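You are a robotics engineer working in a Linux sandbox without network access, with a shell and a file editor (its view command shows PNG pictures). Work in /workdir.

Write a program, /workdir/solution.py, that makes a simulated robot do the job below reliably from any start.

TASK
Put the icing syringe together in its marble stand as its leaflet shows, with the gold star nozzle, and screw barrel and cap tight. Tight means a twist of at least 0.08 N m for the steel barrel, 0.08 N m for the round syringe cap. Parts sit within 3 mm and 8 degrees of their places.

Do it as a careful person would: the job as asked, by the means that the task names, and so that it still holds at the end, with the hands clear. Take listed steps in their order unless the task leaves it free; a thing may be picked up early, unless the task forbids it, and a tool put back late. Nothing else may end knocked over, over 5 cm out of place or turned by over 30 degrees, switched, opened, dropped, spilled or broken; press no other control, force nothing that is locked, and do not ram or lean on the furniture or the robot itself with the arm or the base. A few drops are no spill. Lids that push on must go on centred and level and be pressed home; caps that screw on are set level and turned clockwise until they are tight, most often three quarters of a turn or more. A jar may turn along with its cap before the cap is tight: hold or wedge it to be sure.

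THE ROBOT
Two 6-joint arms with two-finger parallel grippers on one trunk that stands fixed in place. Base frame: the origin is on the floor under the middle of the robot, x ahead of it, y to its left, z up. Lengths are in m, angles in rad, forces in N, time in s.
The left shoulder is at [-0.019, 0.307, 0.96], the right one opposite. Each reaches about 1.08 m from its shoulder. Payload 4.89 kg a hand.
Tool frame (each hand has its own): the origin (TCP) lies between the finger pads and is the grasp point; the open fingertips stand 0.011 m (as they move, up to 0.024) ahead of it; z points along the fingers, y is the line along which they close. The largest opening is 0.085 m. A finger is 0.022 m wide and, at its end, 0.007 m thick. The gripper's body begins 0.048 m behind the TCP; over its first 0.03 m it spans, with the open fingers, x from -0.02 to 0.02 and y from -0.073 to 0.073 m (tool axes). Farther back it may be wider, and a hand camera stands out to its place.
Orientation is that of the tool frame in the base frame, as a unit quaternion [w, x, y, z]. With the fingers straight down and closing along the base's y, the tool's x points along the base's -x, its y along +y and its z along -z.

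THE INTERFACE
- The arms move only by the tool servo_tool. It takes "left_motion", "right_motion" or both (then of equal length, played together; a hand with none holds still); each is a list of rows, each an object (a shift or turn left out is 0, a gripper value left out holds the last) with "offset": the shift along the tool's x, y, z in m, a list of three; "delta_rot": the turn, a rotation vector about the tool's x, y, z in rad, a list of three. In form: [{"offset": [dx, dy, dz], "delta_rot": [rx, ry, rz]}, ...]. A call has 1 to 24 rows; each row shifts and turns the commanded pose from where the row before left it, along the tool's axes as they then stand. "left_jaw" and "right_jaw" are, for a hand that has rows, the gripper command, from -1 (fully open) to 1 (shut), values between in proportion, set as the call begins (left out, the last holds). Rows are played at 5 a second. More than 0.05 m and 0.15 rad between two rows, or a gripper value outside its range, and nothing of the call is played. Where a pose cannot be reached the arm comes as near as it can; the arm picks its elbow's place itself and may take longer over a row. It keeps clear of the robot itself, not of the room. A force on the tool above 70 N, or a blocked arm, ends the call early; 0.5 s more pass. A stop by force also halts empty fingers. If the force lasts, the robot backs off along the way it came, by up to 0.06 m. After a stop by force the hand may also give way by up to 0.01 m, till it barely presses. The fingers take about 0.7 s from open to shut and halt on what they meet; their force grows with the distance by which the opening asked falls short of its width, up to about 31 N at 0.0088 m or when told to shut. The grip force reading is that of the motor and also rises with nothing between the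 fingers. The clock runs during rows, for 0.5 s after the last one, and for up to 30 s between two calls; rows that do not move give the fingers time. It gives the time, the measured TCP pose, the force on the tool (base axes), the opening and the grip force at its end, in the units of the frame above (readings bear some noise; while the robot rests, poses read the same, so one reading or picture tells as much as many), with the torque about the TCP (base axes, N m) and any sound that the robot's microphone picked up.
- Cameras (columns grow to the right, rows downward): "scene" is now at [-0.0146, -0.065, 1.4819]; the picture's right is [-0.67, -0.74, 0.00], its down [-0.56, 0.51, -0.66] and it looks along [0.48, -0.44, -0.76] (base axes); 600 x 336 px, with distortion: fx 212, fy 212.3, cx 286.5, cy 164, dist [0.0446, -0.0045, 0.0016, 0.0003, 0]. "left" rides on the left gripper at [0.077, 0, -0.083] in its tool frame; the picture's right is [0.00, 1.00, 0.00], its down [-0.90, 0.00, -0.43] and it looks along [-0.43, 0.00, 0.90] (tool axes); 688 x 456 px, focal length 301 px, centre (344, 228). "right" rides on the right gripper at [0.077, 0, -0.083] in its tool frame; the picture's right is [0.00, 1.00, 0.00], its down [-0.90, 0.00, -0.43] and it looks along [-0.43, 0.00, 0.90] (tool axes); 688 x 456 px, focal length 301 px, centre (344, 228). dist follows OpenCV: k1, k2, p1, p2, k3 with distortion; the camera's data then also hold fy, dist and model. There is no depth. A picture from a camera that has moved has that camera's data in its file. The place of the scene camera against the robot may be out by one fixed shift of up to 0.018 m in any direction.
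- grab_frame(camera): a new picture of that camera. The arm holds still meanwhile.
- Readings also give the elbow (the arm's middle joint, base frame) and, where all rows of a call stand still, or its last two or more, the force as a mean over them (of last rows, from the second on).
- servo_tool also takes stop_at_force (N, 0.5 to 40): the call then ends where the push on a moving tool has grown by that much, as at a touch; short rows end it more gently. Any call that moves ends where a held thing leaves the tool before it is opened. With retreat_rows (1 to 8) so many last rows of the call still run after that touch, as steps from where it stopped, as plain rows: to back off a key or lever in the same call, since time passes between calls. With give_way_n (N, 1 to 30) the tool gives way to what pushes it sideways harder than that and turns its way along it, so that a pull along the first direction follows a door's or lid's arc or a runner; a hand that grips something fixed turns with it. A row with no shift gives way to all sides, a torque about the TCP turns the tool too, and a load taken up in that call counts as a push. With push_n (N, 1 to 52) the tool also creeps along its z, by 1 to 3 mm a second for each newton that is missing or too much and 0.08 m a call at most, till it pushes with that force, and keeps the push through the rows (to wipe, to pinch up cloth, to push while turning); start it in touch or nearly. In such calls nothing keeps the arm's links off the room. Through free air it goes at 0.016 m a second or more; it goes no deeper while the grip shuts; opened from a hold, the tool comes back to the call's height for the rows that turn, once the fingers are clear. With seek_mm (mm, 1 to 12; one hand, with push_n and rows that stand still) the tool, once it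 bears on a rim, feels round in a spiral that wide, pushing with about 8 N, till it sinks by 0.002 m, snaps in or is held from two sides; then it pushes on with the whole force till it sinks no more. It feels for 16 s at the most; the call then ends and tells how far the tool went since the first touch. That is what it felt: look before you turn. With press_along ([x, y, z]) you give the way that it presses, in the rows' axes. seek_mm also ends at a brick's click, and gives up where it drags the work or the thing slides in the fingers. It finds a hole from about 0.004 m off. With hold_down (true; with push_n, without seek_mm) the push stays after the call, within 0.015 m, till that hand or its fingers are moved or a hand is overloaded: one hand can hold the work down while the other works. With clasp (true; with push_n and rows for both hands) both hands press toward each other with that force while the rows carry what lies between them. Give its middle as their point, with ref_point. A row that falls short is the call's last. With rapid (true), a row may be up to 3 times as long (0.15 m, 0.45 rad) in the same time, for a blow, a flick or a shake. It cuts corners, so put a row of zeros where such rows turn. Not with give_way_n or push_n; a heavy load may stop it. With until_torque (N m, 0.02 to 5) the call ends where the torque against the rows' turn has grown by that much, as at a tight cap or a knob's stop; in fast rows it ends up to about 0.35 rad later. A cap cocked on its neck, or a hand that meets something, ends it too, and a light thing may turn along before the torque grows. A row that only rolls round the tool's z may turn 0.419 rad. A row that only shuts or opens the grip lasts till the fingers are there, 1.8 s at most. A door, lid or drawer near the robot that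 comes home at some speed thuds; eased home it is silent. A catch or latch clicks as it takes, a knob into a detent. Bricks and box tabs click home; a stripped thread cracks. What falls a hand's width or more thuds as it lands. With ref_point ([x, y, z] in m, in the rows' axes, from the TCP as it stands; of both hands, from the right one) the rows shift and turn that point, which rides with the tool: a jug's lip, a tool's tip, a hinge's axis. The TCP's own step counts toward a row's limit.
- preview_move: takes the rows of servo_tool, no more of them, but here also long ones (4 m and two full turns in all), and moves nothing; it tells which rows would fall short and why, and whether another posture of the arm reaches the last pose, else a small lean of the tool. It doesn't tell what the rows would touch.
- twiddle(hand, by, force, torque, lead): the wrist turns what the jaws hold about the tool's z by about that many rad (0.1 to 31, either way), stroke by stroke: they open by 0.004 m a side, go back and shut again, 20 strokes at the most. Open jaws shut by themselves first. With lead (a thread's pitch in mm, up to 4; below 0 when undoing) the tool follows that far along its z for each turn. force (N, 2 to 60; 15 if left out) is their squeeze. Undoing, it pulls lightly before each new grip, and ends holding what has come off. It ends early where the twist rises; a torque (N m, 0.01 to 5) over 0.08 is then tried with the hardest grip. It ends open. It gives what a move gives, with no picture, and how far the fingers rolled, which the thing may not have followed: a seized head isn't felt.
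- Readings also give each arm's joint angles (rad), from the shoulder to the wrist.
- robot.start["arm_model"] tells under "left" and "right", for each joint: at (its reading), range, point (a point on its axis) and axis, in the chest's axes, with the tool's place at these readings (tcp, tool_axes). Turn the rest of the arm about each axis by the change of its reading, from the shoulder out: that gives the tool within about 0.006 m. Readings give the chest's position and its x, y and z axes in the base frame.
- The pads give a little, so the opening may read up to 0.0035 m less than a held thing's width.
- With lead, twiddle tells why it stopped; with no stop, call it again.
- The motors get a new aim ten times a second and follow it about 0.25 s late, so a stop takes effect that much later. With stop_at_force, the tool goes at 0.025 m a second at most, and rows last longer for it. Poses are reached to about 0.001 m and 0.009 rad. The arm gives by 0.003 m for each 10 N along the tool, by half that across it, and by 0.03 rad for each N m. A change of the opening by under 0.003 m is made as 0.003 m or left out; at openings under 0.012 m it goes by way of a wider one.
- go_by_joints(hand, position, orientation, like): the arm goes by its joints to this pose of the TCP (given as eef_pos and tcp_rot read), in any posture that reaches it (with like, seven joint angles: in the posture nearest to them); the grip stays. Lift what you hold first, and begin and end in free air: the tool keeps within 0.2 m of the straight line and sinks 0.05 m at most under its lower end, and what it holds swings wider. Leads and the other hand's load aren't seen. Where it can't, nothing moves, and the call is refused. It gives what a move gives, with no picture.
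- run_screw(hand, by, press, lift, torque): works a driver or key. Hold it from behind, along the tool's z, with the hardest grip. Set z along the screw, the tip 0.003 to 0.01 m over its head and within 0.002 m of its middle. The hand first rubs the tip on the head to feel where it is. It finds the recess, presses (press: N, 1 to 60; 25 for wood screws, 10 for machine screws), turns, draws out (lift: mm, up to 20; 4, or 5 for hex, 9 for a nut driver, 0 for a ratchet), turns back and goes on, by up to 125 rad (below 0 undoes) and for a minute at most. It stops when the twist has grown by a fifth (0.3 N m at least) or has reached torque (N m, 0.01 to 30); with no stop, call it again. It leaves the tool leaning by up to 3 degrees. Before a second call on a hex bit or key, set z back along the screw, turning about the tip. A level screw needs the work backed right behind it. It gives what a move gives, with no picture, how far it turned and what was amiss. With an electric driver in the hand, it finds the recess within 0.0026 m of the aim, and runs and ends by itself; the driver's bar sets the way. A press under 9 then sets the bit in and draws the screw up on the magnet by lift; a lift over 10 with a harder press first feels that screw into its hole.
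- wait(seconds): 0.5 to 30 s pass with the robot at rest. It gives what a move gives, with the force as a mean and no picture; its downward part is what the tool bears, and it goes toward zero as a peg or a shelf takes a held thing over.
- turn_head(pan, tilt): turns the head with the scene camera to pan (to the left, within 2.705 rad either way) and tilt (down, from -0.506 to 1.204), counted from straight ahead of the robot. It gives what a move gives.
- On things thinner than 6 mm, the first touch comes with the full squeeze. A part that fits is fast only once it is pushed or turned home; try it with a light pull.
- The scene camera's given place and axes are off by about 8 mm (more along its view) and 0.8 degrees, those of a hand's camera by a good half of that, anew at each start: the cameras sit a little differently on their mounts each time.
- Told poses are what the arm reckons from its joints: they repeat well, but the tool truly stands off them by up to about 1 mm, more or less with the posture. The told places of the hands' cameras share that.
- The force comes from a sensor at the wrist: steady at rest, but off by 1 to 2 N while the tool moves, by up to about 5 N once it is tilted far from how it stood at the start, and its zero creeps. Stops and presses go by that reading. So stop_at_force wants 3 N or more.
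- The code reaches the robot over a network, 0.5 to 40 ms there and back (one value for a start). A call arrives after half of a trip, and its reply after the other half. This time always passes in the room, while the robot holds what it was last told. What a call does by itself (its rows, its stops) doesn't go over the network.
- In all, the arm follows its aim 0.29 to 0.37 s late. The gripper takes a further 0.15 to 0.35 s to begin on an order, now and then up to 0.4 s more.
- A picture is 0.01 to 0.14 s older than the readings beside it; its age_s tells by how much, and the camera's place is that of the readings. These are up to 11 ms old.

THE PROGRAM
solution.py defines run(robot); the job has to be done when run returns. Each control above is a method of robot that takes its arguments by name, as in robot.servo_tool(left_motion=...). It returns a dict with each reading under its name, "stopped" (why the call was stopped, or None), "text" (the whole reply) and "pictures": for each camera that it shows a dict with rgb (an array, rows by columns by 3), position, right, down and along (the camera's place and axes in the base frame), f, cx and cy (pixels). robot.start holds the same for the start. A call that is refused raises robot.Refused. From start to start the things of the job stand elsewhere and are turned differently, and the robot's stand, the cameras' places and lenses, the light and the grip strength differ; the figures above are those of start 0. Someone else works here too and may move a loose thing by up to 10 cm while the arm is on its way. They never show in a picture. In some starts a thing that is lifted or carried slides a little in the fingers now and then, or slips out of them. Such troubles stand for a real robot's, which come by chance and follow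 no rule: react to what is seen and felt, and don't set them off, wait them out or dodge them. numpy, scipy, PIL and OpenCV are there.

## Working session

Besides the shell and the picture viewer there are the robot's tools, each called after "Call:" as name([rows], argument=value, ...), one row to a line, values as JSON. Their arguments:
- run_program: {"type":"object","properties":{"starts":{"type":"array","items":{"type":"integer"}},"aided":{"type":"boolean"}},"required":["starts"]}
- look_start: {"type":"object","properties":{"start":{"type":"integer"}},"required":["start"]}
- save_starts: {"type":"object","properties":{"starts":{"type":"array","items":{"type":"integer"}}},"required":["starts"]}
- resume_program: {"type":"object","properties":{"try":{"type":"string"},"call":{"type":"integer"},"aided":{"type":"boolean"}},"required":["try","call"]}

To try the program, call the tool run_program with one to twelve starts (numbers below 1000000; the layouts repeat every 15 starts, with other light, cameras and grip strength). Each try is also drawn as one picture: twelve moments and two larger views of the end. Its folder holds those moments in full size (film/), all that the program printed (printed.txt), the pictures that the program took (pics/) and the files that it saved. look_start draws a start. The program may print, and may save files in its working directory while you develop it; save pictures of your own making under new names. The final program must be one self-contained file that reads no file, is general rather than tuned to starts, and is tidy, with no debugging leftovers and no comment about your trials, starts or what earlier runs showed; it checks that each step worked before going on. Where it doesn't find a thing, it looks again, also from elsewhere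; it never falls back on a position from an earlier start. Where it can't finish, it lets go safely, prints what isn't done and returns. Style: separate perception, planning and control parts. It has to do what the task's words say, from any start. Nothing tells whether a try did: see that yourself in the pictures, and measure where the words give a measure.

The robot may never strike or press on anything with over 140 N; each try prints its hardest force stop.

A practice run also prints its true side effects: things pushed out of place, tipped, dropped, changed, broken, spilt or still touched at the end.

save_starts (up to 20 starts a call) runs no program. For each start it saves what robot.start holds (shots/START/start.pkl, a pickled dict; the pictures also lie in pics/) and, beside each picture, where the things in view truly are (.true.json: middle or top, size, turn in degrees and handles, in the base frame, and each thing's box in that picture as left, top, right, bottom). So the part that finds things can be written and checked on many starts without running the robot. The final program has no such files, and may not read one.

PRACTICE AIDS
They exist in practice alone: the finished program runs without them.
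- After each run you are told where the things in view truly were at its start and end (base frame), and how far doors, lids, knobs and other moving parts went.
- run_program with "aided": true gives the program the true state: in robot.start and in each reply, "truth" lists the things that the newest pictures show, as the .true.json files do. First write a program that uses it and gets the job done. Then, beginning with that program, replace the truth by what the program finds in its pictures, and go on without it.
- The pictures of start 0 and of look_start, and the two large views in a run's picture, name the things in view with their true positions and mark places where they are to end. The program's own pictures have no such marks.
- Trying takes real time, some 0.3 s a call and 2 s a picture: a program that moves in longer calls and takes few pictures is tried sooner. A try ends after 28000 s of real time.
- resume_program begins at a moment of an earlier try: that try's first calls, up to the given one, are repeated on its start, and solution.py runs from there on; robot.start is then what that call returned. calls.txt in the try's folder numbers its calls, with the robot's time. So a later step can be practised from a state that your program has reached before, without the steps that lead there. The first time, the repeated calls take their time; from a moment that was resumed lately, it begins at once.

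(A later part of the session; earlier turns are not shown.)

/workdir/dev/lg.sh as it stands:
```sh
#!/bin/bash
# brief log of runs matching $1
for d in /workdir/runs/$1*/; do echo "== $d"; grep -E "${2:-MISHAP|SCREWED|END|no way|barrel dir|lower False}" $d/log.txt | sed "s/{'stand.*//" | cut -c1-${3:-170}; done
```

Call:
run_program(starts=[92,93,94,95,96,97], aided=true)

```text
start 92: the program ran to its end; ended at 816 s after 431 calls; force stops 0; side effects: none; picture: runs/026_start92/film.png
truly, at the start (base frame, m): marble syringe stand middle [0.676, 0.025, 0.765], turned 132.0 degrees; six-sided collar middle [0.535, 0.097, 0.754], turned 128.0 degrees; star nozzle middle [0.681, 0.261, 0.759], turned -81.0 degrees; plunger middle [0.866, 0.042, 0.809], turned -31.0 degrees; steel barrel middle [0.85, -0.078, 0.762], turned 37.0 degrees; round syringe cap middle [0.497, -0.016, 0.749], turned -143.0 degrees; plain nozzle middle [0.633, 0.194, 0.767], turned -45.0 degrees; nozzle block middle [0.612, 0.173, 0.758], turned -45.0 degrees; icing syringe leaflet middle [0.903, 0.25, 0.873], turned -48.0 degrees; hulled strawberry middle [0.803, -0.287, 0.761], turned -45.0 degrees
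truly, at the end (base frame, m): marble syringe stand middle [0.676, 0.025, 0.765], turned 132.0 degrees; six-sided collar middle [0.676, 0.025, 0.79], turned 69.0 degrees; star nozzle middle [0.675, 0.026, 0.771], turned -179.0 degrees; plunger middle [0.676, 0.026, 0.86], turned -44.0 degrees; steel barrel middle [0.676, 0.025, 0.833], turned 176.0 degrees; round syringe cap middle [0.676, 0.025, 0.881], turned 61.0 degrees; plain nozzle middle [0.633, 0.194, 0.767], turned -45.0 degrees; nozzle block middle [0.611, 0.173, 0.758], turned -45.0 degrees; icing syringe leaflet middle [0.903, 0.25, 0.873], turned -48.0 degrees; hulled strawberry middle [0.846, -0.245, 0.761], turned 165.0 degrees; hulled strawberry middle [0.803, -0.287, 0.761], turned -45.0 degrees
Looking again: forced drop of the collar.
Looking again: forced drop of the star nozzle.
Looking again: forced drop of the barrel.
The syringe is assembled; barrel and cap are tight.

start 93: the program ran to its end; ended at 822 s after 436 calls; force stops 0; side effects: none; picture: runs/026_start93/film.png
truly, at the start (base frame, m): marble syringe stand middle [0.653, -0.517, 0.765], turned -94.0 degrees; six-sided collar middle [0.515, -0.518, 0.754], turned -11.0 degrees; star nozzle middle [0.515, -0.378, 0.759], turned 64.0 degrees; plunger middle [0.779, -0.626, 0.809], turned 44.0 degrees; steel barrel middle [0.78, -0.473, 0.762], turned -60.0 degrees; round syringe cap middle [0.505, -0.63, 0.749], turned 165.0 degrees; nozzle block middle [0.705, -0.36, 0.758], turned -90.0 degrees; hulled strawberry middle [0.515, -0.821, 0.761], turned -90.0 degrees; plain nozzle middle [0.735, -0.36, 0.767], turned -90.0 degrees; hulled strawberry middle [0.575, -0.821, 0.761], turned 120.0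 degrees; hulled strawberry middle [0.515, -0.875, 0.761], turned -20.0 degrees; hulled strawberry middle [0.575, -0.875, 0.761], turned -170.0 degrees; strawberry plate middle [0.545, -0.875, 0.744], turned -90.0 degrees
truly, at the end (base frame, m): marble syringe stand middle [0.654, -0.517, 0.765], turned -94.0 degrees; six-sided collar middle [0.653, -0.517, 0.79], turned 23.0 degrees; star nozzle middle [0.653, -0.516, 0.771], turned 41.0 degrees; plunger middle [0.653, -0.517, 0.86], turned -3.0 degrees; steel barrel middle [0.653, -0.517, 0.833], turned 137.0 degrees; round syringe cap middle [0.653, -0.517, 0.881], turned -29.0 degrees; plain nozzle middle [0.735, -0.36, 0.767], turned -90.0 degrees; nozzle block middle [0.705, -0.36, 0.758], turned -90.0 degrees; icing syringe leaflet middle [0.946, -0.535, 0.873], turned -90.0 degrees; hulled strawberry middle [0.575, -0.821, 0.761], turned 120.0 degrees; hulled strawberry middle [0.515, -0.821, 0.761], turned -90.0 degrees
Looking again: forced drop of the star nozzle.
Looking again: forced drop of the barrel.
Looking again: forced drop of the plunger.
Looking again: the plunger is no longer where it was.
Looking again: forced drop of the cap.
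The syringe is assembled; barrel and cap are tight.

start 94: the program ran to its end; ended at 883 s after 476 calls; force stops 0; side effects: none; picture: runs/026_start94/film.png
truly, at the start (base frame, m): marble syringe stand middle [0.81, -0.008, 0.765], turned -36.0 degrees; six-sided collar middle [0.617, 0.063, 0.754], turned -87.0 degrees; star nozzle middle [0.774, 0.154, 0.759], turned -35.0 degrees; plunger middle [0.884, 0.07, 0.809], turned -75.0 degrees; steel barrel middle [0.547, -0.027, 0.762], turned 106.0 degrees; round syringe cap middle [0.877, -0.108, 0.749], turned 112.0 degrees; plain nozzle middle [0.704, 0.194, 0.767], turned -45.0 degrees; nozzle block middle [0.682, 0.173, 0.758], turned -45.0 degrees
truly, at the end (base frame, m): marble syringe stand middle [0.81, -0.008, 0.765], turned -36.0 degrees; six-sided collar middle [0.81, -0.008, 0.79], turned -39.0 degrees; star nozzle middle [0.81, -0.008, 0.771], turned 86.0 degrees; plunger middle [0.809, -0.008, 0.86], turned -83.0 degrees; steel barrel middle [0.81, -0.008, 0.833], turned -19.0 degrees; round syringe cap middle [0.81, -0.008, 0.881], turned 141.0 degrees; plain nozzle middle [0.704, 0.194, 0.767], turned -45.0 degrees; nozzle block middle [0.682, 0.173, 0.758], turned -45.0 degrees; icing syringe leaflet middle [0.97, 0.205, 0.873], turned -43.0 degrees; hulled strawberry middle [0.916, -0.245, 0.761], turned 165.0 degrees; hulled strawberry middle [0.874, -0.287, 0.761], turned -45.0 degrees; hulled strawberry middle [0.955, -0.283, 0.761], turned -125.0 degrees; small red velvet cake middle [1.064, -0.187, 0.787], turned -45.0 degrees; hulled strawberry middle [0.912, -0.325, 0.761], turned 25.0 degrees
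Looking again: the fingers touched something beside the collar.
Looking again: forced drop of the collar.
Looking again: forced drop of the star nozzle.
Looking again: forced drop of the barrel.
Looking again: forced drop of the cap.
The syringe is assembled; barrel and cap are tight.

start 95: the program ran to its end; ended at 1088 s after 582 calls; force stops 0; side effects: none; picture: runs/026_start95/film.png
truly, at the start (base frame, m): marble syringe stand middle [0.567, -0.481, 0.765], turned 175.0 degrees; six-sided collar middle [0.429, -0.379, 0.754], turned 151.0 degrees; star nozzle middle [0.535, -0.374, 0.759], turned -85.0 degrees; plunger middle [0.72, -0.669, 0.809], turned 23.0 degrees; steel barrel middle [0.423, -0.559, 0.762], turned -61.0 degrees; round syringe cap middle [0.52, -0.635, 0.749], turned 180.0 degrees; hulled strawberry middle [0.465, -0.821, 0.761], turned -90.0 degrees; hulled strawberry middle [0.465, -0.875, 0.761], turned -20.0 degrees; hulled strawberry middle [0.465, -0.929, 0.761], turned 50.0 degrees; hulled strawberry middle [0.525, -0.821, 0.761], turned 120.0 degrees; strawberry plate middle [0.495, -0.875, 0.744], turned -90.0 degrees; hulled strawberry middle [0.525, -0.875, 0.761], turned -170.0 degrees; hulled strawberry middle [0.525, -0.929, 0.761], turned -100.0 degrees
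truly, at the end (base frame, m): marble syringe stand middle [0.567, -0.481, 0.765], turned 175.0 degrees; six-sided collar middle [0.567, -0.481, 0.79], turned 53.0 degrees; star nozzle middle [0.567, -0.481, 0.771], turned -84.0 degrees; plunger middle [0.648, -0.487, 0.753], turned -3.0 degrees; steel barrel middle [0.567, -0.481, 0.833], turned -86.0 degrees; round syringe cap middle [0.521, -0.651, 0.749], turned 173.0 degrees; icing syringe leaflet middle [0.894, -0.563, 0.873], turned -91.0 degrees; plain nozzle middle [0.685, -0.36, 0.767], turned -90.0 degrees; nozzle block middle [0.655, -0.36, 0.758], turned -90.0 degrees; hulled strawberry middle [0.525, -0.821, 0.761], turned 120.0 degrees; small red velvet cake middle [0.67, -0.885, 0.787], turned -90.0 degrees
Looking again: forced drop of the collar.
Looking again: the collar is no longer where it was.
Looking again: forced drop of the star nozzle.
Looking again: forced drop of the barrel.
Looking again: forced drop of the plunger.
Looking again: the fingers did not close on the plunger.
Looking again: the fingers did not close on the plunger.
Looking again: the fingers did not close on the plunger.
Looking again: the fingers did not close on the plunger.
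Looking again: the fingers did not close on the plunger.
Giving up: the fingers did not close on the plunger.
Not done: plunger, cap.

start 96: the program ran to its end; ended at 888 s after 465 calls; force stops 0; side effects: none; picture: runs/026_start96/film.png
truly, at the start (base frame, m): marble syringe stand middle [0.784, 0.032, 0.765], turned 148.0 degrees; six-sided collar middle [0.612, 0.021, 0.754], turned 41.0 degrees; star nozzle middle [0.737, 0.135, 0.759], turned 131.0 degrees; plunger middle [0.902, -0.177, 0.809], turned -169.0 degrees; steel barrel middle [0.668, -0.073, 0.762], turned -6.0 degrees; round syringe cap middle [0.503, 0.033, 0.749], turned 11.0 degrees; hulled strawberry middle [0.839, -0.322, 0.761], turned -45.0 degrees; plain nozzle middle [0.668, 0.159, 0.767], turned -45.0 degrees; hulled strawberry middle [0.877, -0.361, 0.761], turned 25.0 degrees; hulled strawberry middle [0.881, -0.28, 0.761], turned 165.0 degrees; nozzle block middle [0.647, 0.138, 0.758], turned -45.0 degrees; strawberry plate middle [0.898, -0.339, 0.744], turned -45.0 degrees; hulled strawberry middle [0.919, -0.318, 0.761], turned -125.0 degrees; hulled strawberry middle [0.915, -0.399, 0.761], turned 95.0 degrees; hulled strawberry middle [0.957, -0.356, 0.761], turned -55.0 degrees
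truly, at the end (base frame, m): marble syringe stand middle [0.784, 0.032, 0.765], turned 148.0 degrees; six-sided collar middle [0.784, 0.032, 0.79], turned 85.0 degrees; star nozzle middle [0.784, 0.031, 0.771], turned 36.0 degrees; plunger middle [0.784, 0.032, 0.86], turned -174.0 degrees; steel barrel middle [0.784, 0.032, 0.833], turned -133.0 degrees; round syringe cap middle [0.784, 0.032, 0.881], turned -126.0 degrees; plain nozzle middle [0.668, 0.159, 0.767], turned -45.0 degrees; nozzle block middle [0.647, 0.138, 0.758], turned -45.0 degrees; icing syringe leaflet middle [0.928, 0.178, 0.873], turned -41.0 degrees; hulled strawberry middle [0.881, -0.28, 0.761], turned 165.0 degrees
Looking again: forced drop of the collar.
Looking again: forced drop of the star nozzle.
Looking again: forced drop of the barrel.
Looking again: forced drop of the plunger.
Looking again: forced drop of the cap.
The syringe is assembled; barrel and cap are tight.

start 97: the program ran to its end; ended at 751 s after 388 calls; force stops 0; side effects: none; picture: runs/026_start97/film.png
truly, at the start (base frame, m): marble syringe stand middle [0.846, -0.17, 0.765], turned 114.0 degrees; six-sided collar middle [0.618, -0.01, 0.754], turned -71.0 degrees; star nozzle middle [0.611, 0.107, 0.759], turned 128.0 degrees; plunger middle [0.871, -0.005, 0.809], turned -96.0 degrees; steel barrel middle [0.85, 0.133, 0.762], turned 125.0 degrees; round syringe cap middle [0.742, -0.056, 0.749], turned 120.0 degrees; plain nozzle middle [0.739, 0.159, 0.767], turned -45.0 degrees; nozzle block middle [0.718, 0.138, 0.758], turned -45.0 degrees; hulled strawberry middle [0.909, -0.322, 0.761], turned -45.0 degrees
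truly, at the end (base frame, m): marble syringe stand middle [0.846, -0.17, 0.765], turned 114.0 degrees; six-sided collar middle [0.846, -0.17, 0.79], turned -69.0 degrees; star nozzle middle [0.847, -0.17, 0.771], turned 108.0 degrees; plunger middle [0.846, -0.17, 0.86], turned -95.0 degrees; steel barrel middle [0.846, -0.17, 0.833], turned -66.0 degrees; round syringe cap middle [0.846, -0.17, 0.881], turned -80.0 degrees; hulled strawberry middle [0.952, -0.28, 0.761], turned 165.0 degrees; hulled strawberry middle [0.909, -0.322, 0.761], turned -45.0 degrees; hulled strawberry middle [0.99, -0.318, 0.761], turned -125.0 degrees; hulled strawberry middle [0.948, -0.361, 0.761], turned 25.0 degrees; small red velvet cake middle [1.1, -0.223, 0.787], turned -45.0 degrees; strawberry plate middle [0.969, -0.339, 0.744], turned -45.0 degrees; hulled strawberry middle [1.028, -0.356, 0.761], turned -55.0 degrees; hulled strawberry middle [0.986, -0.399, 0.761], turned 95.0 degrees; plain nozzle middle [0.739, 0.159, 0.767], turned -45.0 degrees
Looking again: forced drop of the collar.
The syringe is assembled; barrel and cap are tight.
```

```bash
cd /workdir; ls; cat build.sh; dev/lg.sh 026_start95 "TRANSFER plunger|MISHAP|track plunger|identify [0-9]|closer" | tail -60
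```

```text
build.sh
dev
old
pics
runs
shots
solution.py
src
start0
#!/bin/bash
cd /workdir; cat src/*.py > solution.py; for f in "$@"; do cat dev/$f.py >> solution.py; done; python3 -c "import ast;ast.parse(open('solution.py').read())" && wc -l solution.py
== /workdir/runs/026_start95/
  33.0 identify 8 | lar 0.86 t0 [-0.3, 0.5, 0.0] T0 | zle 0.47 t0 [-0.7, -0.3, 0.5] T0 | rel 0.73 t90 [-0.0, 0.7, -0.1] T90 | ger 0.74 t0 [-0.4, 0.3, -0.0] T0 | cap 0.95 
  79.4 MISHAP in transfer collar forced drop of the collar TRUE [0.47, -0.474, 0.766] 90
 108.6 identify 7 | lar 0.90 t90 [-0.8, 0.4, -0.0] T90 | zle 0.46 t0 [-0.5, -0.1, 0.5] T0 | rel 0.75 t90 [-0.2, 0.8, -0.1] T90 | ger 0.72 t0 [-0.6, 0.0, 0.0] T0 | cap 0.9
 142.3 MISHAP in pick collar the collar is no longer where it was TRUE [0.425, -0.397, 0.766] 90
 174.3 identify 8 | lar 0.88 t89 [-0.9, 0.1, 0.0] T90 | zle 0.49 t0 [-0.7, -0.5, 0.5] T0 | rel 0.73 t89 [-0.0, 0.5, -0.1] T90 | ger 0.73 t0 [-0.6, -0.0, 0.0] T0 | cap 0.9
 249.7 identify 7 | lar 0.92 t0 [-0.4, 0.5, -0.0] T0 | zle 0.45 t0 [-0.7, -0.3, 0.5] T0 | rel 0.74 t89 [-0.1, 0.5, -0.1] T90 | ger 0.73 t0 [-0.5, -0.1, 0.0] T0 | cap 0.94
 324.4 MISHAP in transfer star nozzle forced drop of the star nozzle TRUE [0.477, -0.385, 0.759] 0
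 357.8 identify 8 | zle 0.48 t0 [-0.2, 1.0, 0.5] T0 | rel 0.72 t90 [-0.2, 0.7, -0.1] T90 | ger 0.72 t0 [-0.6, 0.0, 0.0] T0 | cap 0.95 t0 [-0.1, 0.7, 0.5] T0
 443.7 MISHAP in transfer barrel forced drop of the barrel TRUE [0.515, -0.569, 0.762] 90
 473.2 identify 8 | rel 0.71 t90 [0.2, 0.2, -0.1] T90 | ger 0.71 t0 [-0.5, 0.1, 0.0] T0 | cap 0.95 t0 [-0.8, 0.4, 0.5] T0
 660.2 TRANSFER plunger right g0 final [-1.6, -0.0, 0.0] [-3.7, 0.0, 0.0]
 660.2 track plunger pick plu 0.82 [-0.2, -0.1, 0.0] at [719.8, -669.1]
 664.6 track plunger pick plu 0.68 [-0.1, -0.8, -0.0] at [719.9, -669.8]
 672.0 MISHAP in transfer plunger forced drop of the plunger TRUE [0.646, -0.473, 0.754] 95
 699.9 identify 8 | ger 0.71 t94 [0.4, 0.7, -0.5] T95 | cap 0.95 t0 [-0.9, 0.4, 0.5] T0
 731.5 TRANSFER plunger right g4 to t95 [1.0, -5.0, -30.0] [-0.0, -5.0, 0.0]
 731.5 track plunger pick plu 0.78 [0.7, -0.4, -0.5] at [646.7, -473.4]
 735.8 track plunger pick plu 0.70 [0.4, -1.0, 0.5] at [647.4, -474.0]
 737.4 MISHAP in pick plunger the fingers did not close on the plunger TRUE [0.648, -0.475, 0.754] 94
 769.4 identify 8 | ger 0.70 t94 [-0.7, 0.9, 0.5] T95 | cap 0.95 t0 [-1.0, 0.4, 0.5] T0
 799.1 TRANSFER plunger right g4 to t95 [1.0, -5.0, -15.0] [-0.0, -5.0, 0.0]
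 799.1 track plunger pick plu 0.67 [-0.2, -0.4, 0.5] at [647.8, -475.4]
 803.4 track plunger pick plu 0.60 [-0.7, -0.8, 0.5] at [647.3, -475.8]
 804.9 MISHAP in pick plunger the fingers did not close on the plunger TRUE [0.648, -0.478, 0.753] 95
 837.1 identify 8 | ger 0.70 t94 [-0.9, 1.2, 0.5] T95 | cap 0.95 t0 [-1.0, 0.5, 0.5] T0
 867.0 TRANSFER plunger right g4 to t95 [0.9, -5.0, -15.0] [-0.0, -5.0, 0.0]
 867.0 track plunger pick plu 0.64 [-0.1, 0.0, 0.5] at [647.9, -478.0]
 871.3 track plunger pick plu 0.55 [0.0, -0.6, 0.5] at [648.0, -478.6]
 872.8 MISHAP in pick plunger the fingers did not close on the plunger TRUE [0.648, -0.48, 0.754] 95
 905.3 identify 8 | ger 0.72 t94 [-0.5, 0.4, 0.5] T95 | cap 0.95 t0 [-1.0, 0.4, 0.5] T0
 933.7 TRANSFER plunger right g4 to t95 [0.8, -5.0, -15.0] [-0.0, -5.0, 0.0]
 933.7 track plunger pick plu 0.79 [-0.6, -0.7, 0.5] at [647.4, -480.7]
 938.0 track plunger pick plu 0.64 [0.3, -0.9, 0.5] at [648.3, -480.9]
 939.8 MISHAP in pick plunger the fingers did not close on the plunger TRUE [0.648, -0.483, 0.753] 95
 971.7 identify 8 | ger 0.70 t94 [-0.7, 1.1, 0.5] T95 | cap 0.95 t0 [-0.9, 0.6, 0.5] T0
1006.3 TRANSFER plunger right g4 to t95 [0.6, -5.0, -15.0] [-0.0, -5.0, 0.0]
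1006.3 track plunger pick plu 0.78 [-0.3, -0.1, 0.5] at [647.7, -483.1]
1010.6 track plunger pick plu 0.65 [-0.2, -0.6, 0.5] at [647.8, -483.6]
1012.1 MISHAP in pick plunger the fingers did not close on the plunger TRUE [0.648, -0.485, 0.753] 95
1044.0 identify 8 | ger 0.68 t94 [-0.9, 1.0, 0.5] T95 | cap 0.95 t0 [-1.0, 0.4, 0.5] T0
1074.5 TRANSFER plunger right g4 to t95 [0.4, -5.0, -15.0] [-0.0, -5.0, 0.0]
1074.5 track plunger pick plu 0.68 [-0.5, 0.1, 0.5] at [647.5, -484.9]
1078.8 track plunger pick plu 0.57 [0.4, -0.2, 0.5] at [648.4, -485.2]
1080.4 MISHAP in pick plunger the fingers did not close on the plunger TRUE [0.648, -0.487, 0.754] 95
```

```bash
cd /workdir; cat src/60_job.py
```

```text
# ======================================================================================
# THE JOB: what is done in which order, and what is done when a step goes wrong
# ======================================================================================

VIEWING_GAP = 0.07
UNREADABLE = (ValueError, LookupError, TypeError, cv2.error)  # what pictures with nothing to go by give rise to


class Job:
    def __init__(self, robot):
        self.arms = [Arm(robot, side) for side in ("right", "left")]
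        self.arm = self.scene = self.load = self.way_back = None
        self.barrel_read = False

    # ---- getting about ----

    def travel(self, goal, gap):
        """Takes the empty hand to the frame by a free way. Tells whether there was one."""
        arm = self.arm
        points = np.concatenate([hand_points(gap), hand_points(round(arm.gap, 2))])
        for corners in itertools.islice(routes(arm.kinematics, Terrain(self.scene), arm.tool, goal, points, 0.04), 4):
            if arm.can_follow(corners):
                arm.move(*corners, gap=gap)
                return True
        return False

    def rise(self):
        """Takes the hand up to where nothing on the table reaches."""
        arm = self.arm
        if arm.tool[2, 3] < SURVEY_Z - 0.01:
            goals = frames_aloft(arm.kinematics, arm.tool)
            if self.scene is None or not any(self.travel(goal, round(arm.gap, 2)) for goal in goals):
                arm.move(shifted(arm.tool, 0.05 * UP), *goals[:1])

    def use(self, arm):
        """Parks the other arm at its side, and works with this one from here on."""
        if arm is not self.arm:
            self.arm = next(other for other in self.arms if other is not arm)
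            self.rise()
            side = self.arm.kinematics.side
            self.arm.move(frame([0.36, 0.62 * side, 1.12], tool_rotation(0.5 * side)), gap=FULL_GAP)
            self.arm = arm
            self.rise()

    # ---- looking ----

    def view_from(self, goals):
        """A picture from the first of the frames that the hand can get to, or None."""
        return self.arm.look() if any(self.travel(goal, VIEWING_GAP) for goal in goals[:6]) else None

    def close_views(self, target, elevation, distances, count=2):
        """Pictures of a point from sides well apart."""
        arm, views = self.arm, []
        goals = viewpoints(arm, Terrain(self.scene), VIEWING_GAP, target, all_round(elevation, 30), distances)
        while len(views) < count and (view := self.view_from(goals)):
            views.append(view)
            sides = unit(((goals @ arm.mount)[:, :3, 3] - target) * [1, 1, 0])
            goals = goals[sides @ unit((view.pose[:3, 3] - target) * [1, 1, 0]) < np.cos(3.4 / count)]
        return views or [arm.look()]

    def survey_views(self, centre):
        """Pictures of the table round this point, from high up and from all sides."""
        arm, views = self.arm, []
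        self.rise()
        for goals in survey_frames(arm.kinematics, centre):
            goal = next((goal for goal in goals if arm.can_follow([goal])), None)
            if goal is not None:
                arm.move(goal, gap=FULL_GAP)
                views.append(arm.look())
        if len(views) < 3:
            raise Mishap("the table could not be seen from enough sides")
        return views

    def find_work(self):
        """Looks about from high up till the parts show, and chooses the arm that is nearer to them."""
        for yaw, arm in itertools.product((0, 0.6, -0.6), self.arms):
            self.use(arm)
            side = arm.kinematics.side
            arm.move(frame([0.5, 0.25 * side, 1.15], tool_rotation(yaw, 0, 0.15)), gap=FULL_GAP)
            view = arm.look()
            for spot in ([0.68, 0.05 * side], [0.58, 0.5 * side]):
                centre = work_centre(view, spot)
                if centre is not None:
                    reaches = [np.linalg.norm(centre - other.kinematics.base[:2]) + 0.1 * (other is not arm)
                               for other in self.arms]
                    self.use(self.arms[np.argmin(reaches)])
                    self.scene = Scene(centre)
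                    return
        raise Mishap("the parts are nowhere in sight")

    def survey(self):
        """Finds the parts and the clutter afresh, and looks further round while a part is missing."""
        arm, scene = self.arm, self.scene
        views = own_views = self.survey_views(scene.centre)
        if not arm.calibrated:
            arm.offset = arm.offset + calibrate(views, scene.centre)
        for elsewhere in ([0, 0.25], [0, -0.25], [0.2, 0], None):
            volume = Volume(views, scene.grid)
            scene.identify(volume)
            if not scene.missing or elsewhere is None:
                break
            views = own_views + self.survey_views(scene.centre + elsewhere)
        self.barrel_read = False
        if not arm.calibrated:
            refine(scene.others(), views, (3, 2, 2), mount=True)
        scene.map_table(volume)
        if scene.missing and scene.missing[0] in [STAND, *scene.to_do[:1]]:
            raise Stuck(f"the {scene.missing[0].name} can't be found")
        if not arm.calibrated:
            views = views + self.close_views(scene.seen[STAND].middle, 1.2, [0.2, 0.24, 0.3])
            refine(scene.others(), views, (3, 2, 2), mount=True)
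            arm.calibrated = True

    def read_barrel(self):
        """Looks into the lying barrel's mouths: the chamfered one has to come on top."""
        scene, evidence = self.scene, 0.0
        for end in (1, 0):
            mouth, outward = barrel_mouth(scene.seen[BARREL].pose, end)
            directions = all_round(0.9, 15)
            directions = directions[np.argsort(-directions @ outward)]
            view = self.view_from(viewpoints(self.arm, Terrain(scene), VIEWING_GAP, mouth + 0.012 * outward,
                                             directions[directions @ outward > 0.45], [0.17, 0.2, 0.24]))
            gleam = view and rim_gleam(scene.track(BARREL, [view], 0.006).pose, end, view)
            if gleam is not None:
                evidence += (2 * end - 1) * (gleam - CHAMFER_GLEAM)
        self.settle_barrel(reverse=evidence < 0)

    def settle_barrel(self, reverse):
        """Notes which of the barrel's ends is its top."""
        if reverse:
            self.scene.seen[BARREL].pose = self.scene.seen[BARREL].pose @ END_OVER_END
        self.barrel_read = True

    def inspect(self, part):
        """Checks from two sides that the part sits in its place."""
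        top = self.scene.seat(part)[:3, 3] + part.length * UP
        self.scene.check_seated(part, self.close_views(top, 1.1, [0.17, 0.2, 0.24, 0.3]))

    # ---- handling parts ----

    def reach_for(self, part, goal):
        if self.arm.feel(goal):
            raise Mishap(f"the fingers touched something beside the {part.name}")

    def begin_transfer(self, part):
        """Chooses how to carry the part, and brings the open hand before it. None if there is no way."""
        scene, terrain = self.scene, Terrain(self.scene, part)
        for arms in ([self.arm], self.arms):
            for transfer in transfers(arms, scene, terrain, part):
                way = carry_route(terrain, transfer, transfer.take, invert(transfer.take) @ scene.seen[part].pose)
                if way and (transfer.arm is not self.arm or (
                        self.travel(backed(transfer.take, APPROACH), transfer.grip.opening)
                        and self.arm.can_follow([transfer.take, *way, transfer.leave]))):
                    return transfer
        return None

    def shove(self, part):
        """Pushes a part that can't be gripped where it is out into the open, or changes arms for that."""
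        for arm in sorted(self.arms, key=lambda arm: arm is not self.arm):
            for start, end in shoves(arm, self.scene, part)[:12]:
                if arm is not self.arm:
                    self.use(arm)
                    return
                if self.travel(backed(start, APPROACH), 0.0) and arm.can_follow([start, end]):
                    self.reach_for(part, start)
                    arm.feel(end, 6.0)
                    clear = shifted(arm.tool, 0.004 * unit(start[:3, 3] - end[:3, 3]))
                    arm.move(clear, backed(clear, APPROACH))
                    return
        raise Mishap(f"there is no way to take the {part.name}")

    def pick(self, transfer):
        """Takes the part, after a look from before it and another from between the fingers."""
        arm, scene, part, grip = self.arm, self.scene, transfer.part, transfer.grip
        planned = invert(transfer.take) @ scene.seen[part].pose
        goal = scene.track(part, [arm.look()], 0.006).pose @ invert(planned)
        if difference(backed(goal, APPROACH), arm.tool)[0] > 0.002:
            arm.move(backed(goal, APPROACH))
        self.reach_for(part, goal)
        sighting = scene.track(part, [arm.look()], 0.003)
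        arm.grip(part, grip.width)
        self.load = Load(sighting, grip, planned, arm.look())
        self.way_back = Transfer(arm, part, grip, arm.tool, arm.tool, sighting.pose)

    def deliver(self, transfer):
        """Carries the held part to the transfer's target, sets it down there and lets go."""
        arm, scene, load, part = self.arm, self.scene, self.load, transfer.part
        way = carry_route(Terrain(scene, part), transfer, arm.tool, load.in_hand)
        if not way:
            raise Mishap(f"there is no way to carry the {part.name}")
        arm.move(*way)
        for attempt in range(5):
            view = arm.look()
            slide = load.follow(view, trusting=attempt > 0)
            if transfer.final:
                scene.track_assembly([view], 0.005, [Sighting(part, view.tool @ load.in_hand)])
                transfer.target = scene.seat(part)
            arm.move(transfer.hover(load.in_hand))
            if self.lower(transfer, may_seek=attempt > 0 and slide < 0.002):
                scene.seen[part] = Sighting(part, transfer.aim(load.in_hand) @ load.in_hand)
                self.let_go(transfer.grip)
                return
            arm.move(transfer.hover(load.in_hand))
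        raise Mishap(f"the {part.name} does not go in")

    def lower(self, transfer, may_seek):
        """Lowers the held part till it bears or may be left to slide in. Tells whether it got so far."""
        arm, part, goal = self.arm, transfer.part, transfer.aim(self.load.in_hand)
        if transfer.final and part.fall:  # The fingers stay just above the rim, so that they can open.
            goal[2, 3], beyond = max(goal[2, 3], transfer.leave[2, 3]), 0.0
        else:
            beyond = 0.008 + part.thread
        leeway = 0.008
        if transfer.final:
            leeway = max(0.004, (self.scene.top(RECEIVER[part]) - (goal @ self.load.in_hand)[2, 3]) / 2)
        touched = arm.feel(shifted(goal, -beyond * UP), 4.0)
        if touched and transfer.final and may_seek and arm.tool[2, 3] - goal[2, 3] > leeway:
            arm.seek()
            touched = arm.feel(shifted(arm.tool, (goal[2, 3] - beyond - arm.tool[2, 3]) * UP), 4.0)
        if arm.tool[2, 3] - goal[2, 3] > leeway or (beyond and not touched):
            return False
        if touched and not beyond:
            arm.move(shifted(arm.tool, 0.002 * UP))
        return True

    def let_go(self, grip):
        self.load = None
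        self.arm.set_gap(grip.opening)
        self.arm.move(backed(self.arm.tool, APPROACH))

    def transfer(self, part):
        """Takes the part to its seat, or to a place from where it can be taken better."""
        transfer = self.begin_transfer(part)
        if transfer is None:
            self.shove(part)
        elif transfer.arm is not self.arm:
            self.use(transfer.arm)
        else:
            self.pick(transfer)
            self.deliver(transfer)
            if transfer.final:
                self.inspect(part)
            if not transfer.topples:
                return
        self.survey()

    def screw(self, part):
        """Turns the part clockwise, stroke by stroke. Tells whether it got tight, and how far it was turned."""
        arm, grip, tools = self.arm, part.turning_grip, stroke_range(self.arm.kinematics, self.scene, part)
        while len(tools) > 10 and not (self.travel(backed(tools[0], APPROACH), grip.opening)
                                       and arm.can_follow(tools[::5])):
            tools = tools[3:-3]
        if len(tools) <= 10:
            raise Mishap(f"there is no room to turn the {part.name}")
        middle = self.scene.track(part, [arm.look()], 0.005).middle
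        self.reach_for(part, frame([*middle[:2], tools[0][2, 3]], tools[0][:3, :3]))
        tight, turned, start = False, 0.0, arm.roll
        for stroke in range(int(np.ceil(MOST_TURNING / (STROKE_STEP * len(tools))))):
            if stroke:
                arm.set_gap(grip.opening)
                arm.move(frame(arm.tool[:3, 3], tools[0][:3, :3]))
            arm.grip(part, grip.width)
            tight = arm.stroke(STROKE_STEP * (len(tools) - 1), engage=not stroke)
            turned += abs(arm.roll - start)
            if tight:
                break
        self.let_go(grip)
        return tight, turned

    # ---- the order of work ----

    def advance(self, part):
        """Does what the part needs next."""
        scene = self.scene
        if part not in scene.seen:
            self.survey()
        if scene.seen[part].spread is LOOSE:
            scene.track_askew(part, self.close_views(scene.seen[part].middle, 1.0, [0.17, 0.2, 0.24, 0.3], 3))
        if not scene.is_seated(part):
            if part is BARREL and not self.barrel_read and np.sin(scene.seen[part].tilt) > 0.7:
                self.read_barrel()
            self.transfer(part)
            return
        if part.thread:
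            tight, turned = self.screw(part)
            self.inspect(part)
            if not tight and part is BARREL:  # Only its lower end takes the collar's thread.
                self.settle_barrel(reverse=True)
                return
            sunk = scene.seat(part)[2, 3] - scene.seen[part].pose[2, 3]
            if not tight or (turned < 2 * np.pi and sunk < part.thread - 0.003):
                raise Mishap(f"the {part.name} has not gone down its thread")
        scene.add_to_assembly(part)

    def back_off(self):
        """Puts back what the hand holds and draws the hand back."""
        arm = self.arm
        if arm.holding and self.load:
            try:
                self.deliver(self.way_back)
            except Mishap:
                if arm.holding:
                    arm.feel(shifted(arm.tool, -0.2 * UP), 4.0)
        self.load = None
        arm.set_gap(min(arm.gap + 0.012, FULL_GAP))
        if arm.tool[2, 3] < SURVEY_Z - APPROACH:
            arm.feel(backed(arm.tool, 0.05))
        self.rise()

    def work(self):
        """Goes on till the syringe is whole, and looks afresh after each mishap."""
        mishaps, lost = [], True
        for _ in range(40):
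            try:
                if lost:
                    if self.scene is None:
                        self.find_work()
                    else:
                        self.back_off()
                    self.survey()
                    lost = False
                if not self.scene.to_do:
                    return
                self.advance(self.scene.to_do[0])
            except (Mishap, *UNREADABLE) as mishap:
                mishaps, lost = [*mishaps, str(mishap)], True
                if len(mishaps) > 14 or mishaps.count(str(mishap)) > 5:
                    raise Stuck(mishap) from mishap
                print(f"Looking again: {mishap}.")

    def leave(self):
        """Lets go of what is unfinished, and takes the hand clear."""
        if self.scene and self.scene.to_do:
            self.back_off()
        self.rise()


def run(robot):
    job = Job(robot)
    try:
        job.work()
    except Stuck as reason:
        print(f"Giving up: {reason}.")
    try:
        job.leave()
    except (Mishap, *UNREADABLE) as mishap:
        print(f"The hand could not be drawn back: {mishap}.")
    left = [part.name for part in (job.scene.to_do if job.scene else ASSEMBLY)]
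    print("Not done: " + ", ".join(left) + "." if left else "The syringe is assembled; barrel and cap are tight.")
```

```bash
cd /workdir; cat src/50_control.py; cat src/15_shapes.py
```

```text
# ======================================================================================
# CONTROL: moving, gripping and feeling with one arm
# ======================================================================================

ROWS_PER_CALL = 24
THREAD_LEAD = 0.003 / (2 * np.pi)
MOST_TURNING = 13.0
SNUG, FIRM, TIGHT = 0.06, 0.12, 0.2


def rows_through(frames):
    steps = invert(frames[:-1]) @ frames[1:]
    turns = Rotation.from_matrix(steps[:, :3, :3]).as_rotvec()
    return [{"offset": step[:3, 3].tolist(), "delta_rot": rotation.tolist()} for step, rotation in zip(steps, turns)]


class Arm:
    def __init__(self, robot, side):
        self.robot, self.side, self.reply = robot, side, robot.start
        self.kinematics, self.camera = Kinematics(robot.start, side), Camera()
        self.offset, self.mount, self.calibrated = np.zeros(3), None, False
        self.holding, self.held_width = None, 0.0

    def read(self, name):
        return np.array(self.reply[f"{self.side}_{name}"], float)

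    @property
    def tool(self):
        rotation = Rotation.from_quat(np.roll(self.read("tcp_rot"), -1)).as_matrix()
        return frame(self.read("eef_pos") + self.offset, rotation)

    @property
    def gap(self):
        return float(self.read("finger_gap"))

    @property
    def roll(self):
        return self.read("joint angles")[-1]

    @property
    def twist(self):
        """The torque that resists a clockwise turn about the fingers' direction."""
        return -self.read("moment") @ self.tool[:3, 2]

    def look(self):
        view = View(self.robot.grab_frame(camera=self.side)["pictures"][self.side], self.camera, self.tool, self.gap)
        self.mount = view.mount
        return view

    def servo(self, rows, gap=None, **options):
        """Plays one call. Tells whether the touch or twist asked for has ended it."""
        options[f"{self.side}_motion"] = rows
        if gap is not None:
            options[f"{self.side}_jaw"] = float(np.clip(1 - 2 * gap / FULL_GAP, -1, 1))
        try:
            self.reply = self.robot.servo_tool(**options)
        except self.robot.Refused as refusal:
            raise Mishap(f"a move was refused: {refusal}") from refusal
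        stop = self.reply["stopped"]
        if self.holding and self.gap < self.held_width - 0.006:
            part, self.holding = self.holding, None
            raise Mishap(f"the {part.name} slipped out of the fingers")
        if stop and "asked" not in stop and "seek_mm" not in options:
            raise Mishap(f"a move was stopped: {stop}")
        return bool(stop)

    def play(self, frames, gap=None, **options):
        for first in range(0, len(frames), ROWS_PER_CALL):
            if self.servo(rows_through(np.array([self.tool, *frames[first:first + ROWS_PER_CALL]])), gap, **options):
                return True
        return False

    def can_follow(self, corners):
        """Asks the robot whether it would keep clear of itself on the way through these frames."""
        path = self.kinematics.path([self.tool, *corners], 0.04, 0.13)
        picks = np.unique(np.linspace(0, len(path) - 1, ROWS_PER_CALL + 1).round().astype(int))
        try:
            preview = self.robot.preview_move(**{f"{self.side}_motion": rows_through(path[picks])})
        except self.robot.Refused:
            return False
        return "every row is in reach" in preview["text"]

    def move(self, *corners, gap=None):
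        """Goes through the frames, with a pause in each, and checks that it has arrived."""
        frames, last = [], self.tool
        for corner in corners:
            if max(difference(last, corner)) > 0.002 or corner is corners[-1]:
                frames += [*self.kinematics.path([last, corner], 0.03 if self.holding else 0.04, 0.13)[1:], corner]
                last = corner
        self.play(frames, gap)
        distance, angle = difference(self.tool, corners[-1])
        if distance > 0.006 or angle > 0.04:
            raise Mishap("the hand did not arrive")

    def feel(self, goal, force=5.0):
        """Goes slowly toward the frame. Tells whether it touched something first."""
        return self.play(self.kinematics.path([self.tool, goal], 0.004, 0.03)[1:], stop_at_force=force)

    def seek(self, width=4.0, force=8.0):
        """Presses the held part down and feels round for the hole."""
        down = self.tool[:3, :3].T @ -UP
        self.servo([{}] * 3, push_n=force, seek_mm=width, press_along=down.tolist())

    def set_gap(self, gap):
        self.holding = None
        self.servo([{}] * 2, gap)

    def grip(self, part, width):
        self.set_gap(0.0)
        if abs(self.gap - width) > 0.004:
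            raise Mishap(f"the fingers did not close on the {part.name}")
        self.holding, self.held_width = part, self.gap

    def wind(self, angle, step, **options):
        """Turns clockwise and follows the thread down."""
        count = int(np.clip(np.ceil(angle / step), 1, ROWS_PER_CALL))
        step = min(step, angle / count)
        advance = 0.0 if "push_n" in options else THREAD_LEAD * step
        return self.servo([{"offset": [0, 0, advance], "delta_rot": [0, 0, step]}] * count, **options)

    def stroke(self, angle, engage):
        """Screws the held part on by up to this angle. Tells whether it got tight.

        Where the twist rises it goes on in small steps, so that the stand is not turned along.
        """
        slack, start, wary, firm = self.twist, self.roll, 2, 0
        if engage:
            wary = 4 * self.wind(0.5, 0.04, push_n=6.0, until_torque=SNUG)
        for _ in range(80):
            turned = abs(self.roll - start)
            if turned > angle - 0.05:
                break
            if not wary:
                wary = 4 * self.wind(angle - turned, 0.06, until_torque=SNUG)
                continue
            self.wind(0.02 if firm else 0.03, 0.03)
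            twist = self.twist - slack
            wary, firm = 4 if twist > 0.7 * SNUG else wary - 1, firm + (twist > FIRM)
            if twist > TIGHT or firm > 14:
                return True
        return False


PAD_BOXES, FINGER_BOXES = (0, 1, 4, 5), (0, 1, 2, 4, 5, 6)


def gripper_boxes(gap):
    """The hand as boxes in the tool frame, each given by its lowest and highest corner."""
    tip, half = tip_reach(gap), gap / 2
    finger = np.array([[[-0.011, half, tip - 0.038], [0.011, half + 0.007, tip]],
                       [[-0.011, half, tip - 0.038], [0.011, half + 0.014, tip - 0.007]],
                       [[-0.014, half, -0.05], [0.014, half + 0.022, tip - 0.030]],
                       [[-0.02, min(half, 0.02), -0.09], [0.02, half + 0.033, tip - 0.050]]])
    body = [[[-0.02, -0.04, -0.105], [0.02, 0.04, -0.048]],
            [[-0.04, -0.04, -0.14], [0.04, 0.04, -0.085]],
            [[-0.058, -0.02, -0.125], [-0.03, 0.02, -0.085]],
            [[0.04, -0.018, -0.12], [0.102, 0.018, -0.083]]]
    return np.concatenate([finger, np.sort(finger * [1, -1, 1], axis=1), body])


def box_faces(boxes):
    """The six sides of each box, as quadrilaterals that face outward."""
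    picks = np.array(list(itertools.product((0, 1), repeat=3)))
    corners = boxes[:, picks, [0, 1, 2]]
    sides = [[0, 1, 3, 2], [4, 6, 7, 5], [0, 4, 5, 1], [2, 3, 7, 6], [0, 2, 6, 4], [1, 5, 7, 3]]
    return corners[:, sides].reshape(-1, 4, 3)


def face_normals(faces):
    return unit(np.cross(faces[:, 2] - faces[:, 0], faces[:, 3] - faces[:, 1]))


TABLE, PINK, GOLD, GREY = range(4)
SPOKES = np.radians(np.arange(0, 360, 10))
ROUND = np.ones(len(SPOKES))
HEXAGON = 1 / np.cos(SPOKES % (np.pi / 3) - np.pi / 6)
SLAB = 1 / np.maximum(np.abs(np.cos(SPOKES)) / 1.2, np.abs(np.sin(SPOKES)))


@dataclass(frozen=True)
class Grip:
    """The pads close on a point of a part's axis, at this height, where the part has this width.

    The fingertips reach past that point by depth; it lies aside of the pads' middle line.
    For taking and leaving, the fingers open by spare more than the width. They close across the
    axis, turned about it by spin from the part's flats, or else along it (endwise).
    """
    height: float
    width: float
    depth: float
    aside: float = 0.0
    spare: float = 0.016
    spin: float = 0.0
    endwise: bool = False

    @property
    def opening(self):
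        return self.width + self.spare


def corner_grips(height, width, depth, aside):
    """Grips with either corner of the pads, for a leaning hand close over the table."""
    return [Grip(height, width, depth, way * aside, 0.01) for way in (1, -1)]


@dataclass(eq=False)
class Part:
    """A part as a mesh round its z axis, with its foot at the origin as it sits in the syringe.

    profile: a closed loop of (half width, height, outline, material of the next band), in mm.
    rests: its tilt, in degrees, for each way in which it can lie on a flat top.
    topples: for tilts at which it may be let go, the rest into which it then settles.
    grips: the ways to hold it, the best one first.
    seat: height of its foot over the table once it has been set in place.
    fall: how far it may be left to slide into its seat.
    thread: how far it sinks from there as it is screwed tight, held by turning_grip.
    """
    name: str
    profile: list
    rests: list
    topples: dict = field(default_factory=dict)
    grips: list = field(default_factory=list)
    seat: float = 0.0
    fall: float = 0.0
    thread: float = 0.0
    turning_grip: Grip = None
    spin_period: float = 0.0

    def __post_init__(self):
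        rings, materials = [], []
        for (r, z, outline, material), (r2, z2, outline2, _) in zip(
                self.profile, self.profile[1:] + self.profile[:1]):
            for share in np.arange(0, 1, 1 / max(np.ceil(abs(z2 - z) / 12), 1)):
                radii = (1 - share) * r * outline + share * r2 * outline2
                rings.append(radii[:, None] * heading(SPOKES) + (z + share * (z2 - z)) * UP)
                materials.append(material)
        mesh = np.array(rings) / 1000
        beside, above = np.roll(mesh, -1, 1), np.roll(mesh, -1, 0)
        self.faces = np.stack([mesh, beside, np.roll(beside, -1, 0), above], 2).reshape(-1, 4, 3)
        self.materials = np.repeat(materials, len(SPOKES))
        self.normals, self.centres = face_normals(self.faces), self.faces.mean(1)
        self.areas = np.linalg.norm(np.cross(self.faces[:, 2] - self.faces[:, 0],
                                             self.faces[:, 3] - self.faces[:, 1]), axis=1) / 2
        self.edges = np.concatenate([self.faces[:, [0, 1]], self.faces[:, [0, 3]]])
        index = np.arange(len(self.faces)).reshape(-1, len(SPOKES))
        self.sides = np.stack([np.tile(index.ravel(), 2),
                               np.append(np.roll(index, 1, 0), np.roll(index, 1, 1))], 1)
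        self.creases = np.prod(self.normals[self.sides], 1).sum(1) < 0.8
        self.breadths = np.linalg.norm(self.faces[:, 3] - self.faces[:, 0], axis=1)[self.sides].max(1)
        self.hull = ConvexHull(mesh.reshape(-1, 3)).equations
        self.length = mesh[..., 2].max()
        self.radius = np.hypot(mesh[..., 0], mesh[..., 1]).max()

    def resting(self, tilt, middle, yaw=0.0, support=TABLE_Z):
        """Its frame when it touches the support at this tilt, with its middle over the given point."""
        rotation = yawed(yaw) @ turn([np.radians(tilt), 0, 0])
        position = np.asarray(middle[:2]) - rotation[:2, 2] * self.length / 2
        return frame([*position, support - np.min(self.faces @ rotation[2])], rotation)

    def middle(self, pose):
        return pose[..., :3, 3] + pose[..., :3, 2] * self.length / 2


STAND = Part("stand",
             [(16, 0, ROUND, GREY), (50, 0, SLAB, GREY), (50, 50, SLAB, GREY),
              (29.25, 50, HEXAGON, GREY), (26.75, 47.5, HEXAGON, GREY),
              (26.75, 36, HEXAGON, GREY), (16, 36, ROUND, GREY)],
             rests=[0], spin_period=np.pi)
COLLAR = Part("collar",
              [(12.5, 0, ROUND, PINK), (26, 0, HEXAGON, PINK), (26, 28, HEXAGON, PINK),
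               (23.3, 28, ROUND, PINK), (22.5, 26, ROUND, PINK), (22.5, 4, ROUND, PINK),
               (12.5, 4, ROUND, PINK)],
              rests=[0, 90, 180], topples={45: 0, 60: 0, 90: 90},
              grips=[Grip(0.02, 0.052, 0.006), Grip(0.014, 0.052, 0.008), Grip(0.008, 0.052, 0.006),
                     Grip(0.014, 0.052, 0.001, spare=0.008), Grip(0.014, 0.028, -0.006, spare=0.01, endwise=True),
                     Grip(0.014, 0.059, 0.006, spare=0.01, spin=np.pi / 6)],
              seat=0.036, fall=0.007, spin_period=np.pi / 3)
NOZZLE = Part("star nozzle",
              [(0.5, 0, ROUND, GOLD), (5, 0, ROUND, GOLD), (10.7, 24, ROUND, GOLD),
               (14.3, 27.5, ROUND, GOLD), (14.8, 39, ROUND, GOLD), (13, 39, ROUND, GOLD)],
              rests=[0, 71, 180], topples={90: 71, 105: 71},
              grips=[Grip(0.033, 0.0295, 0.012), Grip(0.033, 0.0295, 0.006),
                     Grip(0.032, 0.0295, 0.004, spare=0.008), *corner_grips(0.032, 0.0295, 0.0035, 0.0075),
                     Grip(0.014, 0.019, 0.003, spare=0.012), Grip(0.005, 0.014, 0.004, spare=0.012)],
              seat=0.012, fall=0.036)
THREADED_END = [(19.4, 0), (20.3, 0)] + [(21.9 - 1.3 * (n % 2), 2.7 + 1.5 * n) for n in range(7)]
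BARREL = Part("barrel",
              [(r, z, ROUND, GREY) for r, z in THREADED_END]
              + [(r, 105 - z, ROUND, GREY) for r, z in reversed(THREADED_END)],
              rests=[0, 90],
              grips=[Grip(0.055, 0.044, 0.013), Grip(0.068, 0.044, 0.013), Grip(0.088, 0.044, 0.018),
                     *(Grip(height, 0.044, 0.009, spare=0.008) for height in (0.055, 0.08, 0.025))],
              seat=0.045, thread=0.0047, turning_grip=Grip(0.088, 0.044, 0.018))
PLUNGER = Part("plunger",
               [(0.5, 0, ROUND, GREY), (18.3, 0, ROUND, GREY), (18.7, 10, ROUND, GREY),
                (4.5, 10, ROUND, GREY), (4.5, 118, ROUND, PINK), (7.8, 118, ROUND, PINK),
                (7.8, 134, ROUND, PINK), (5.2, 138, ROUND, PINK), (0.5, 138, ROUND, PINK)],
               rests=[0, 95],
               grips=[Grip(0.128, 0.0155, 0.014), *(Grip(height, 0.009, 0.006) for height in (0.05, 0.075)),
                      Grip(0.127, 0.0155, 0.005, spare=0.01), Grip(0.005, 0.01, -0.007, spare=0.01, endwise=True)],
               seat=0.051)
CAP = Part("cap",
           [(22.7, 0, ROUND, PINK), (27, 0, ROUND, PINK), (27, 16, ROUND, PINK),
            (25.3, 19, ROUND, PINK), (9, 19, ROUND, PINK), (9.2, 15, ROUND, PINK),
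            (22.7, 15, ROUND, PINK)],
           rests=[0, 90, 180], topples={45: 0, 60: 0},
           grips=[Grip(0.01, 0.053, 0.007), Grip(0.012, 0.053, 0.004), Grip(0.009, 0.053, 0.006, spare=0.008),
                  *corner_grips(0.008, 0.053, 0.005, 0.005), Grip(0.0095, 0.019, -0.006, spare=0.01, endwise=True)],
           seat=0.136, thread=0.0045, turning_grip=Grip(0.01, 0.053, 0.007))
ASSEMBLY = [COLLAR, NOZZLE, BARREL, PLUNGER, CAP]
RECEIVER = {COLLAR: STAND, NOZZLE: COLLAR, BARREL: COLLAR, PLUNGER: BARREL, CAP: BARREL}
END_OVER_END = frame(BARREL.length * UP, turn([0, np.pi, 0]))


def barrel_mouth(pose, end):
    """The middle of the barrel's lower (0) or upper (1) mouth, and the direction out of it."""
    return pose[:3, 3] + end * BARREL.length * pose[:3, 2], (2 * end - 1) * pose[:3, 2]
```

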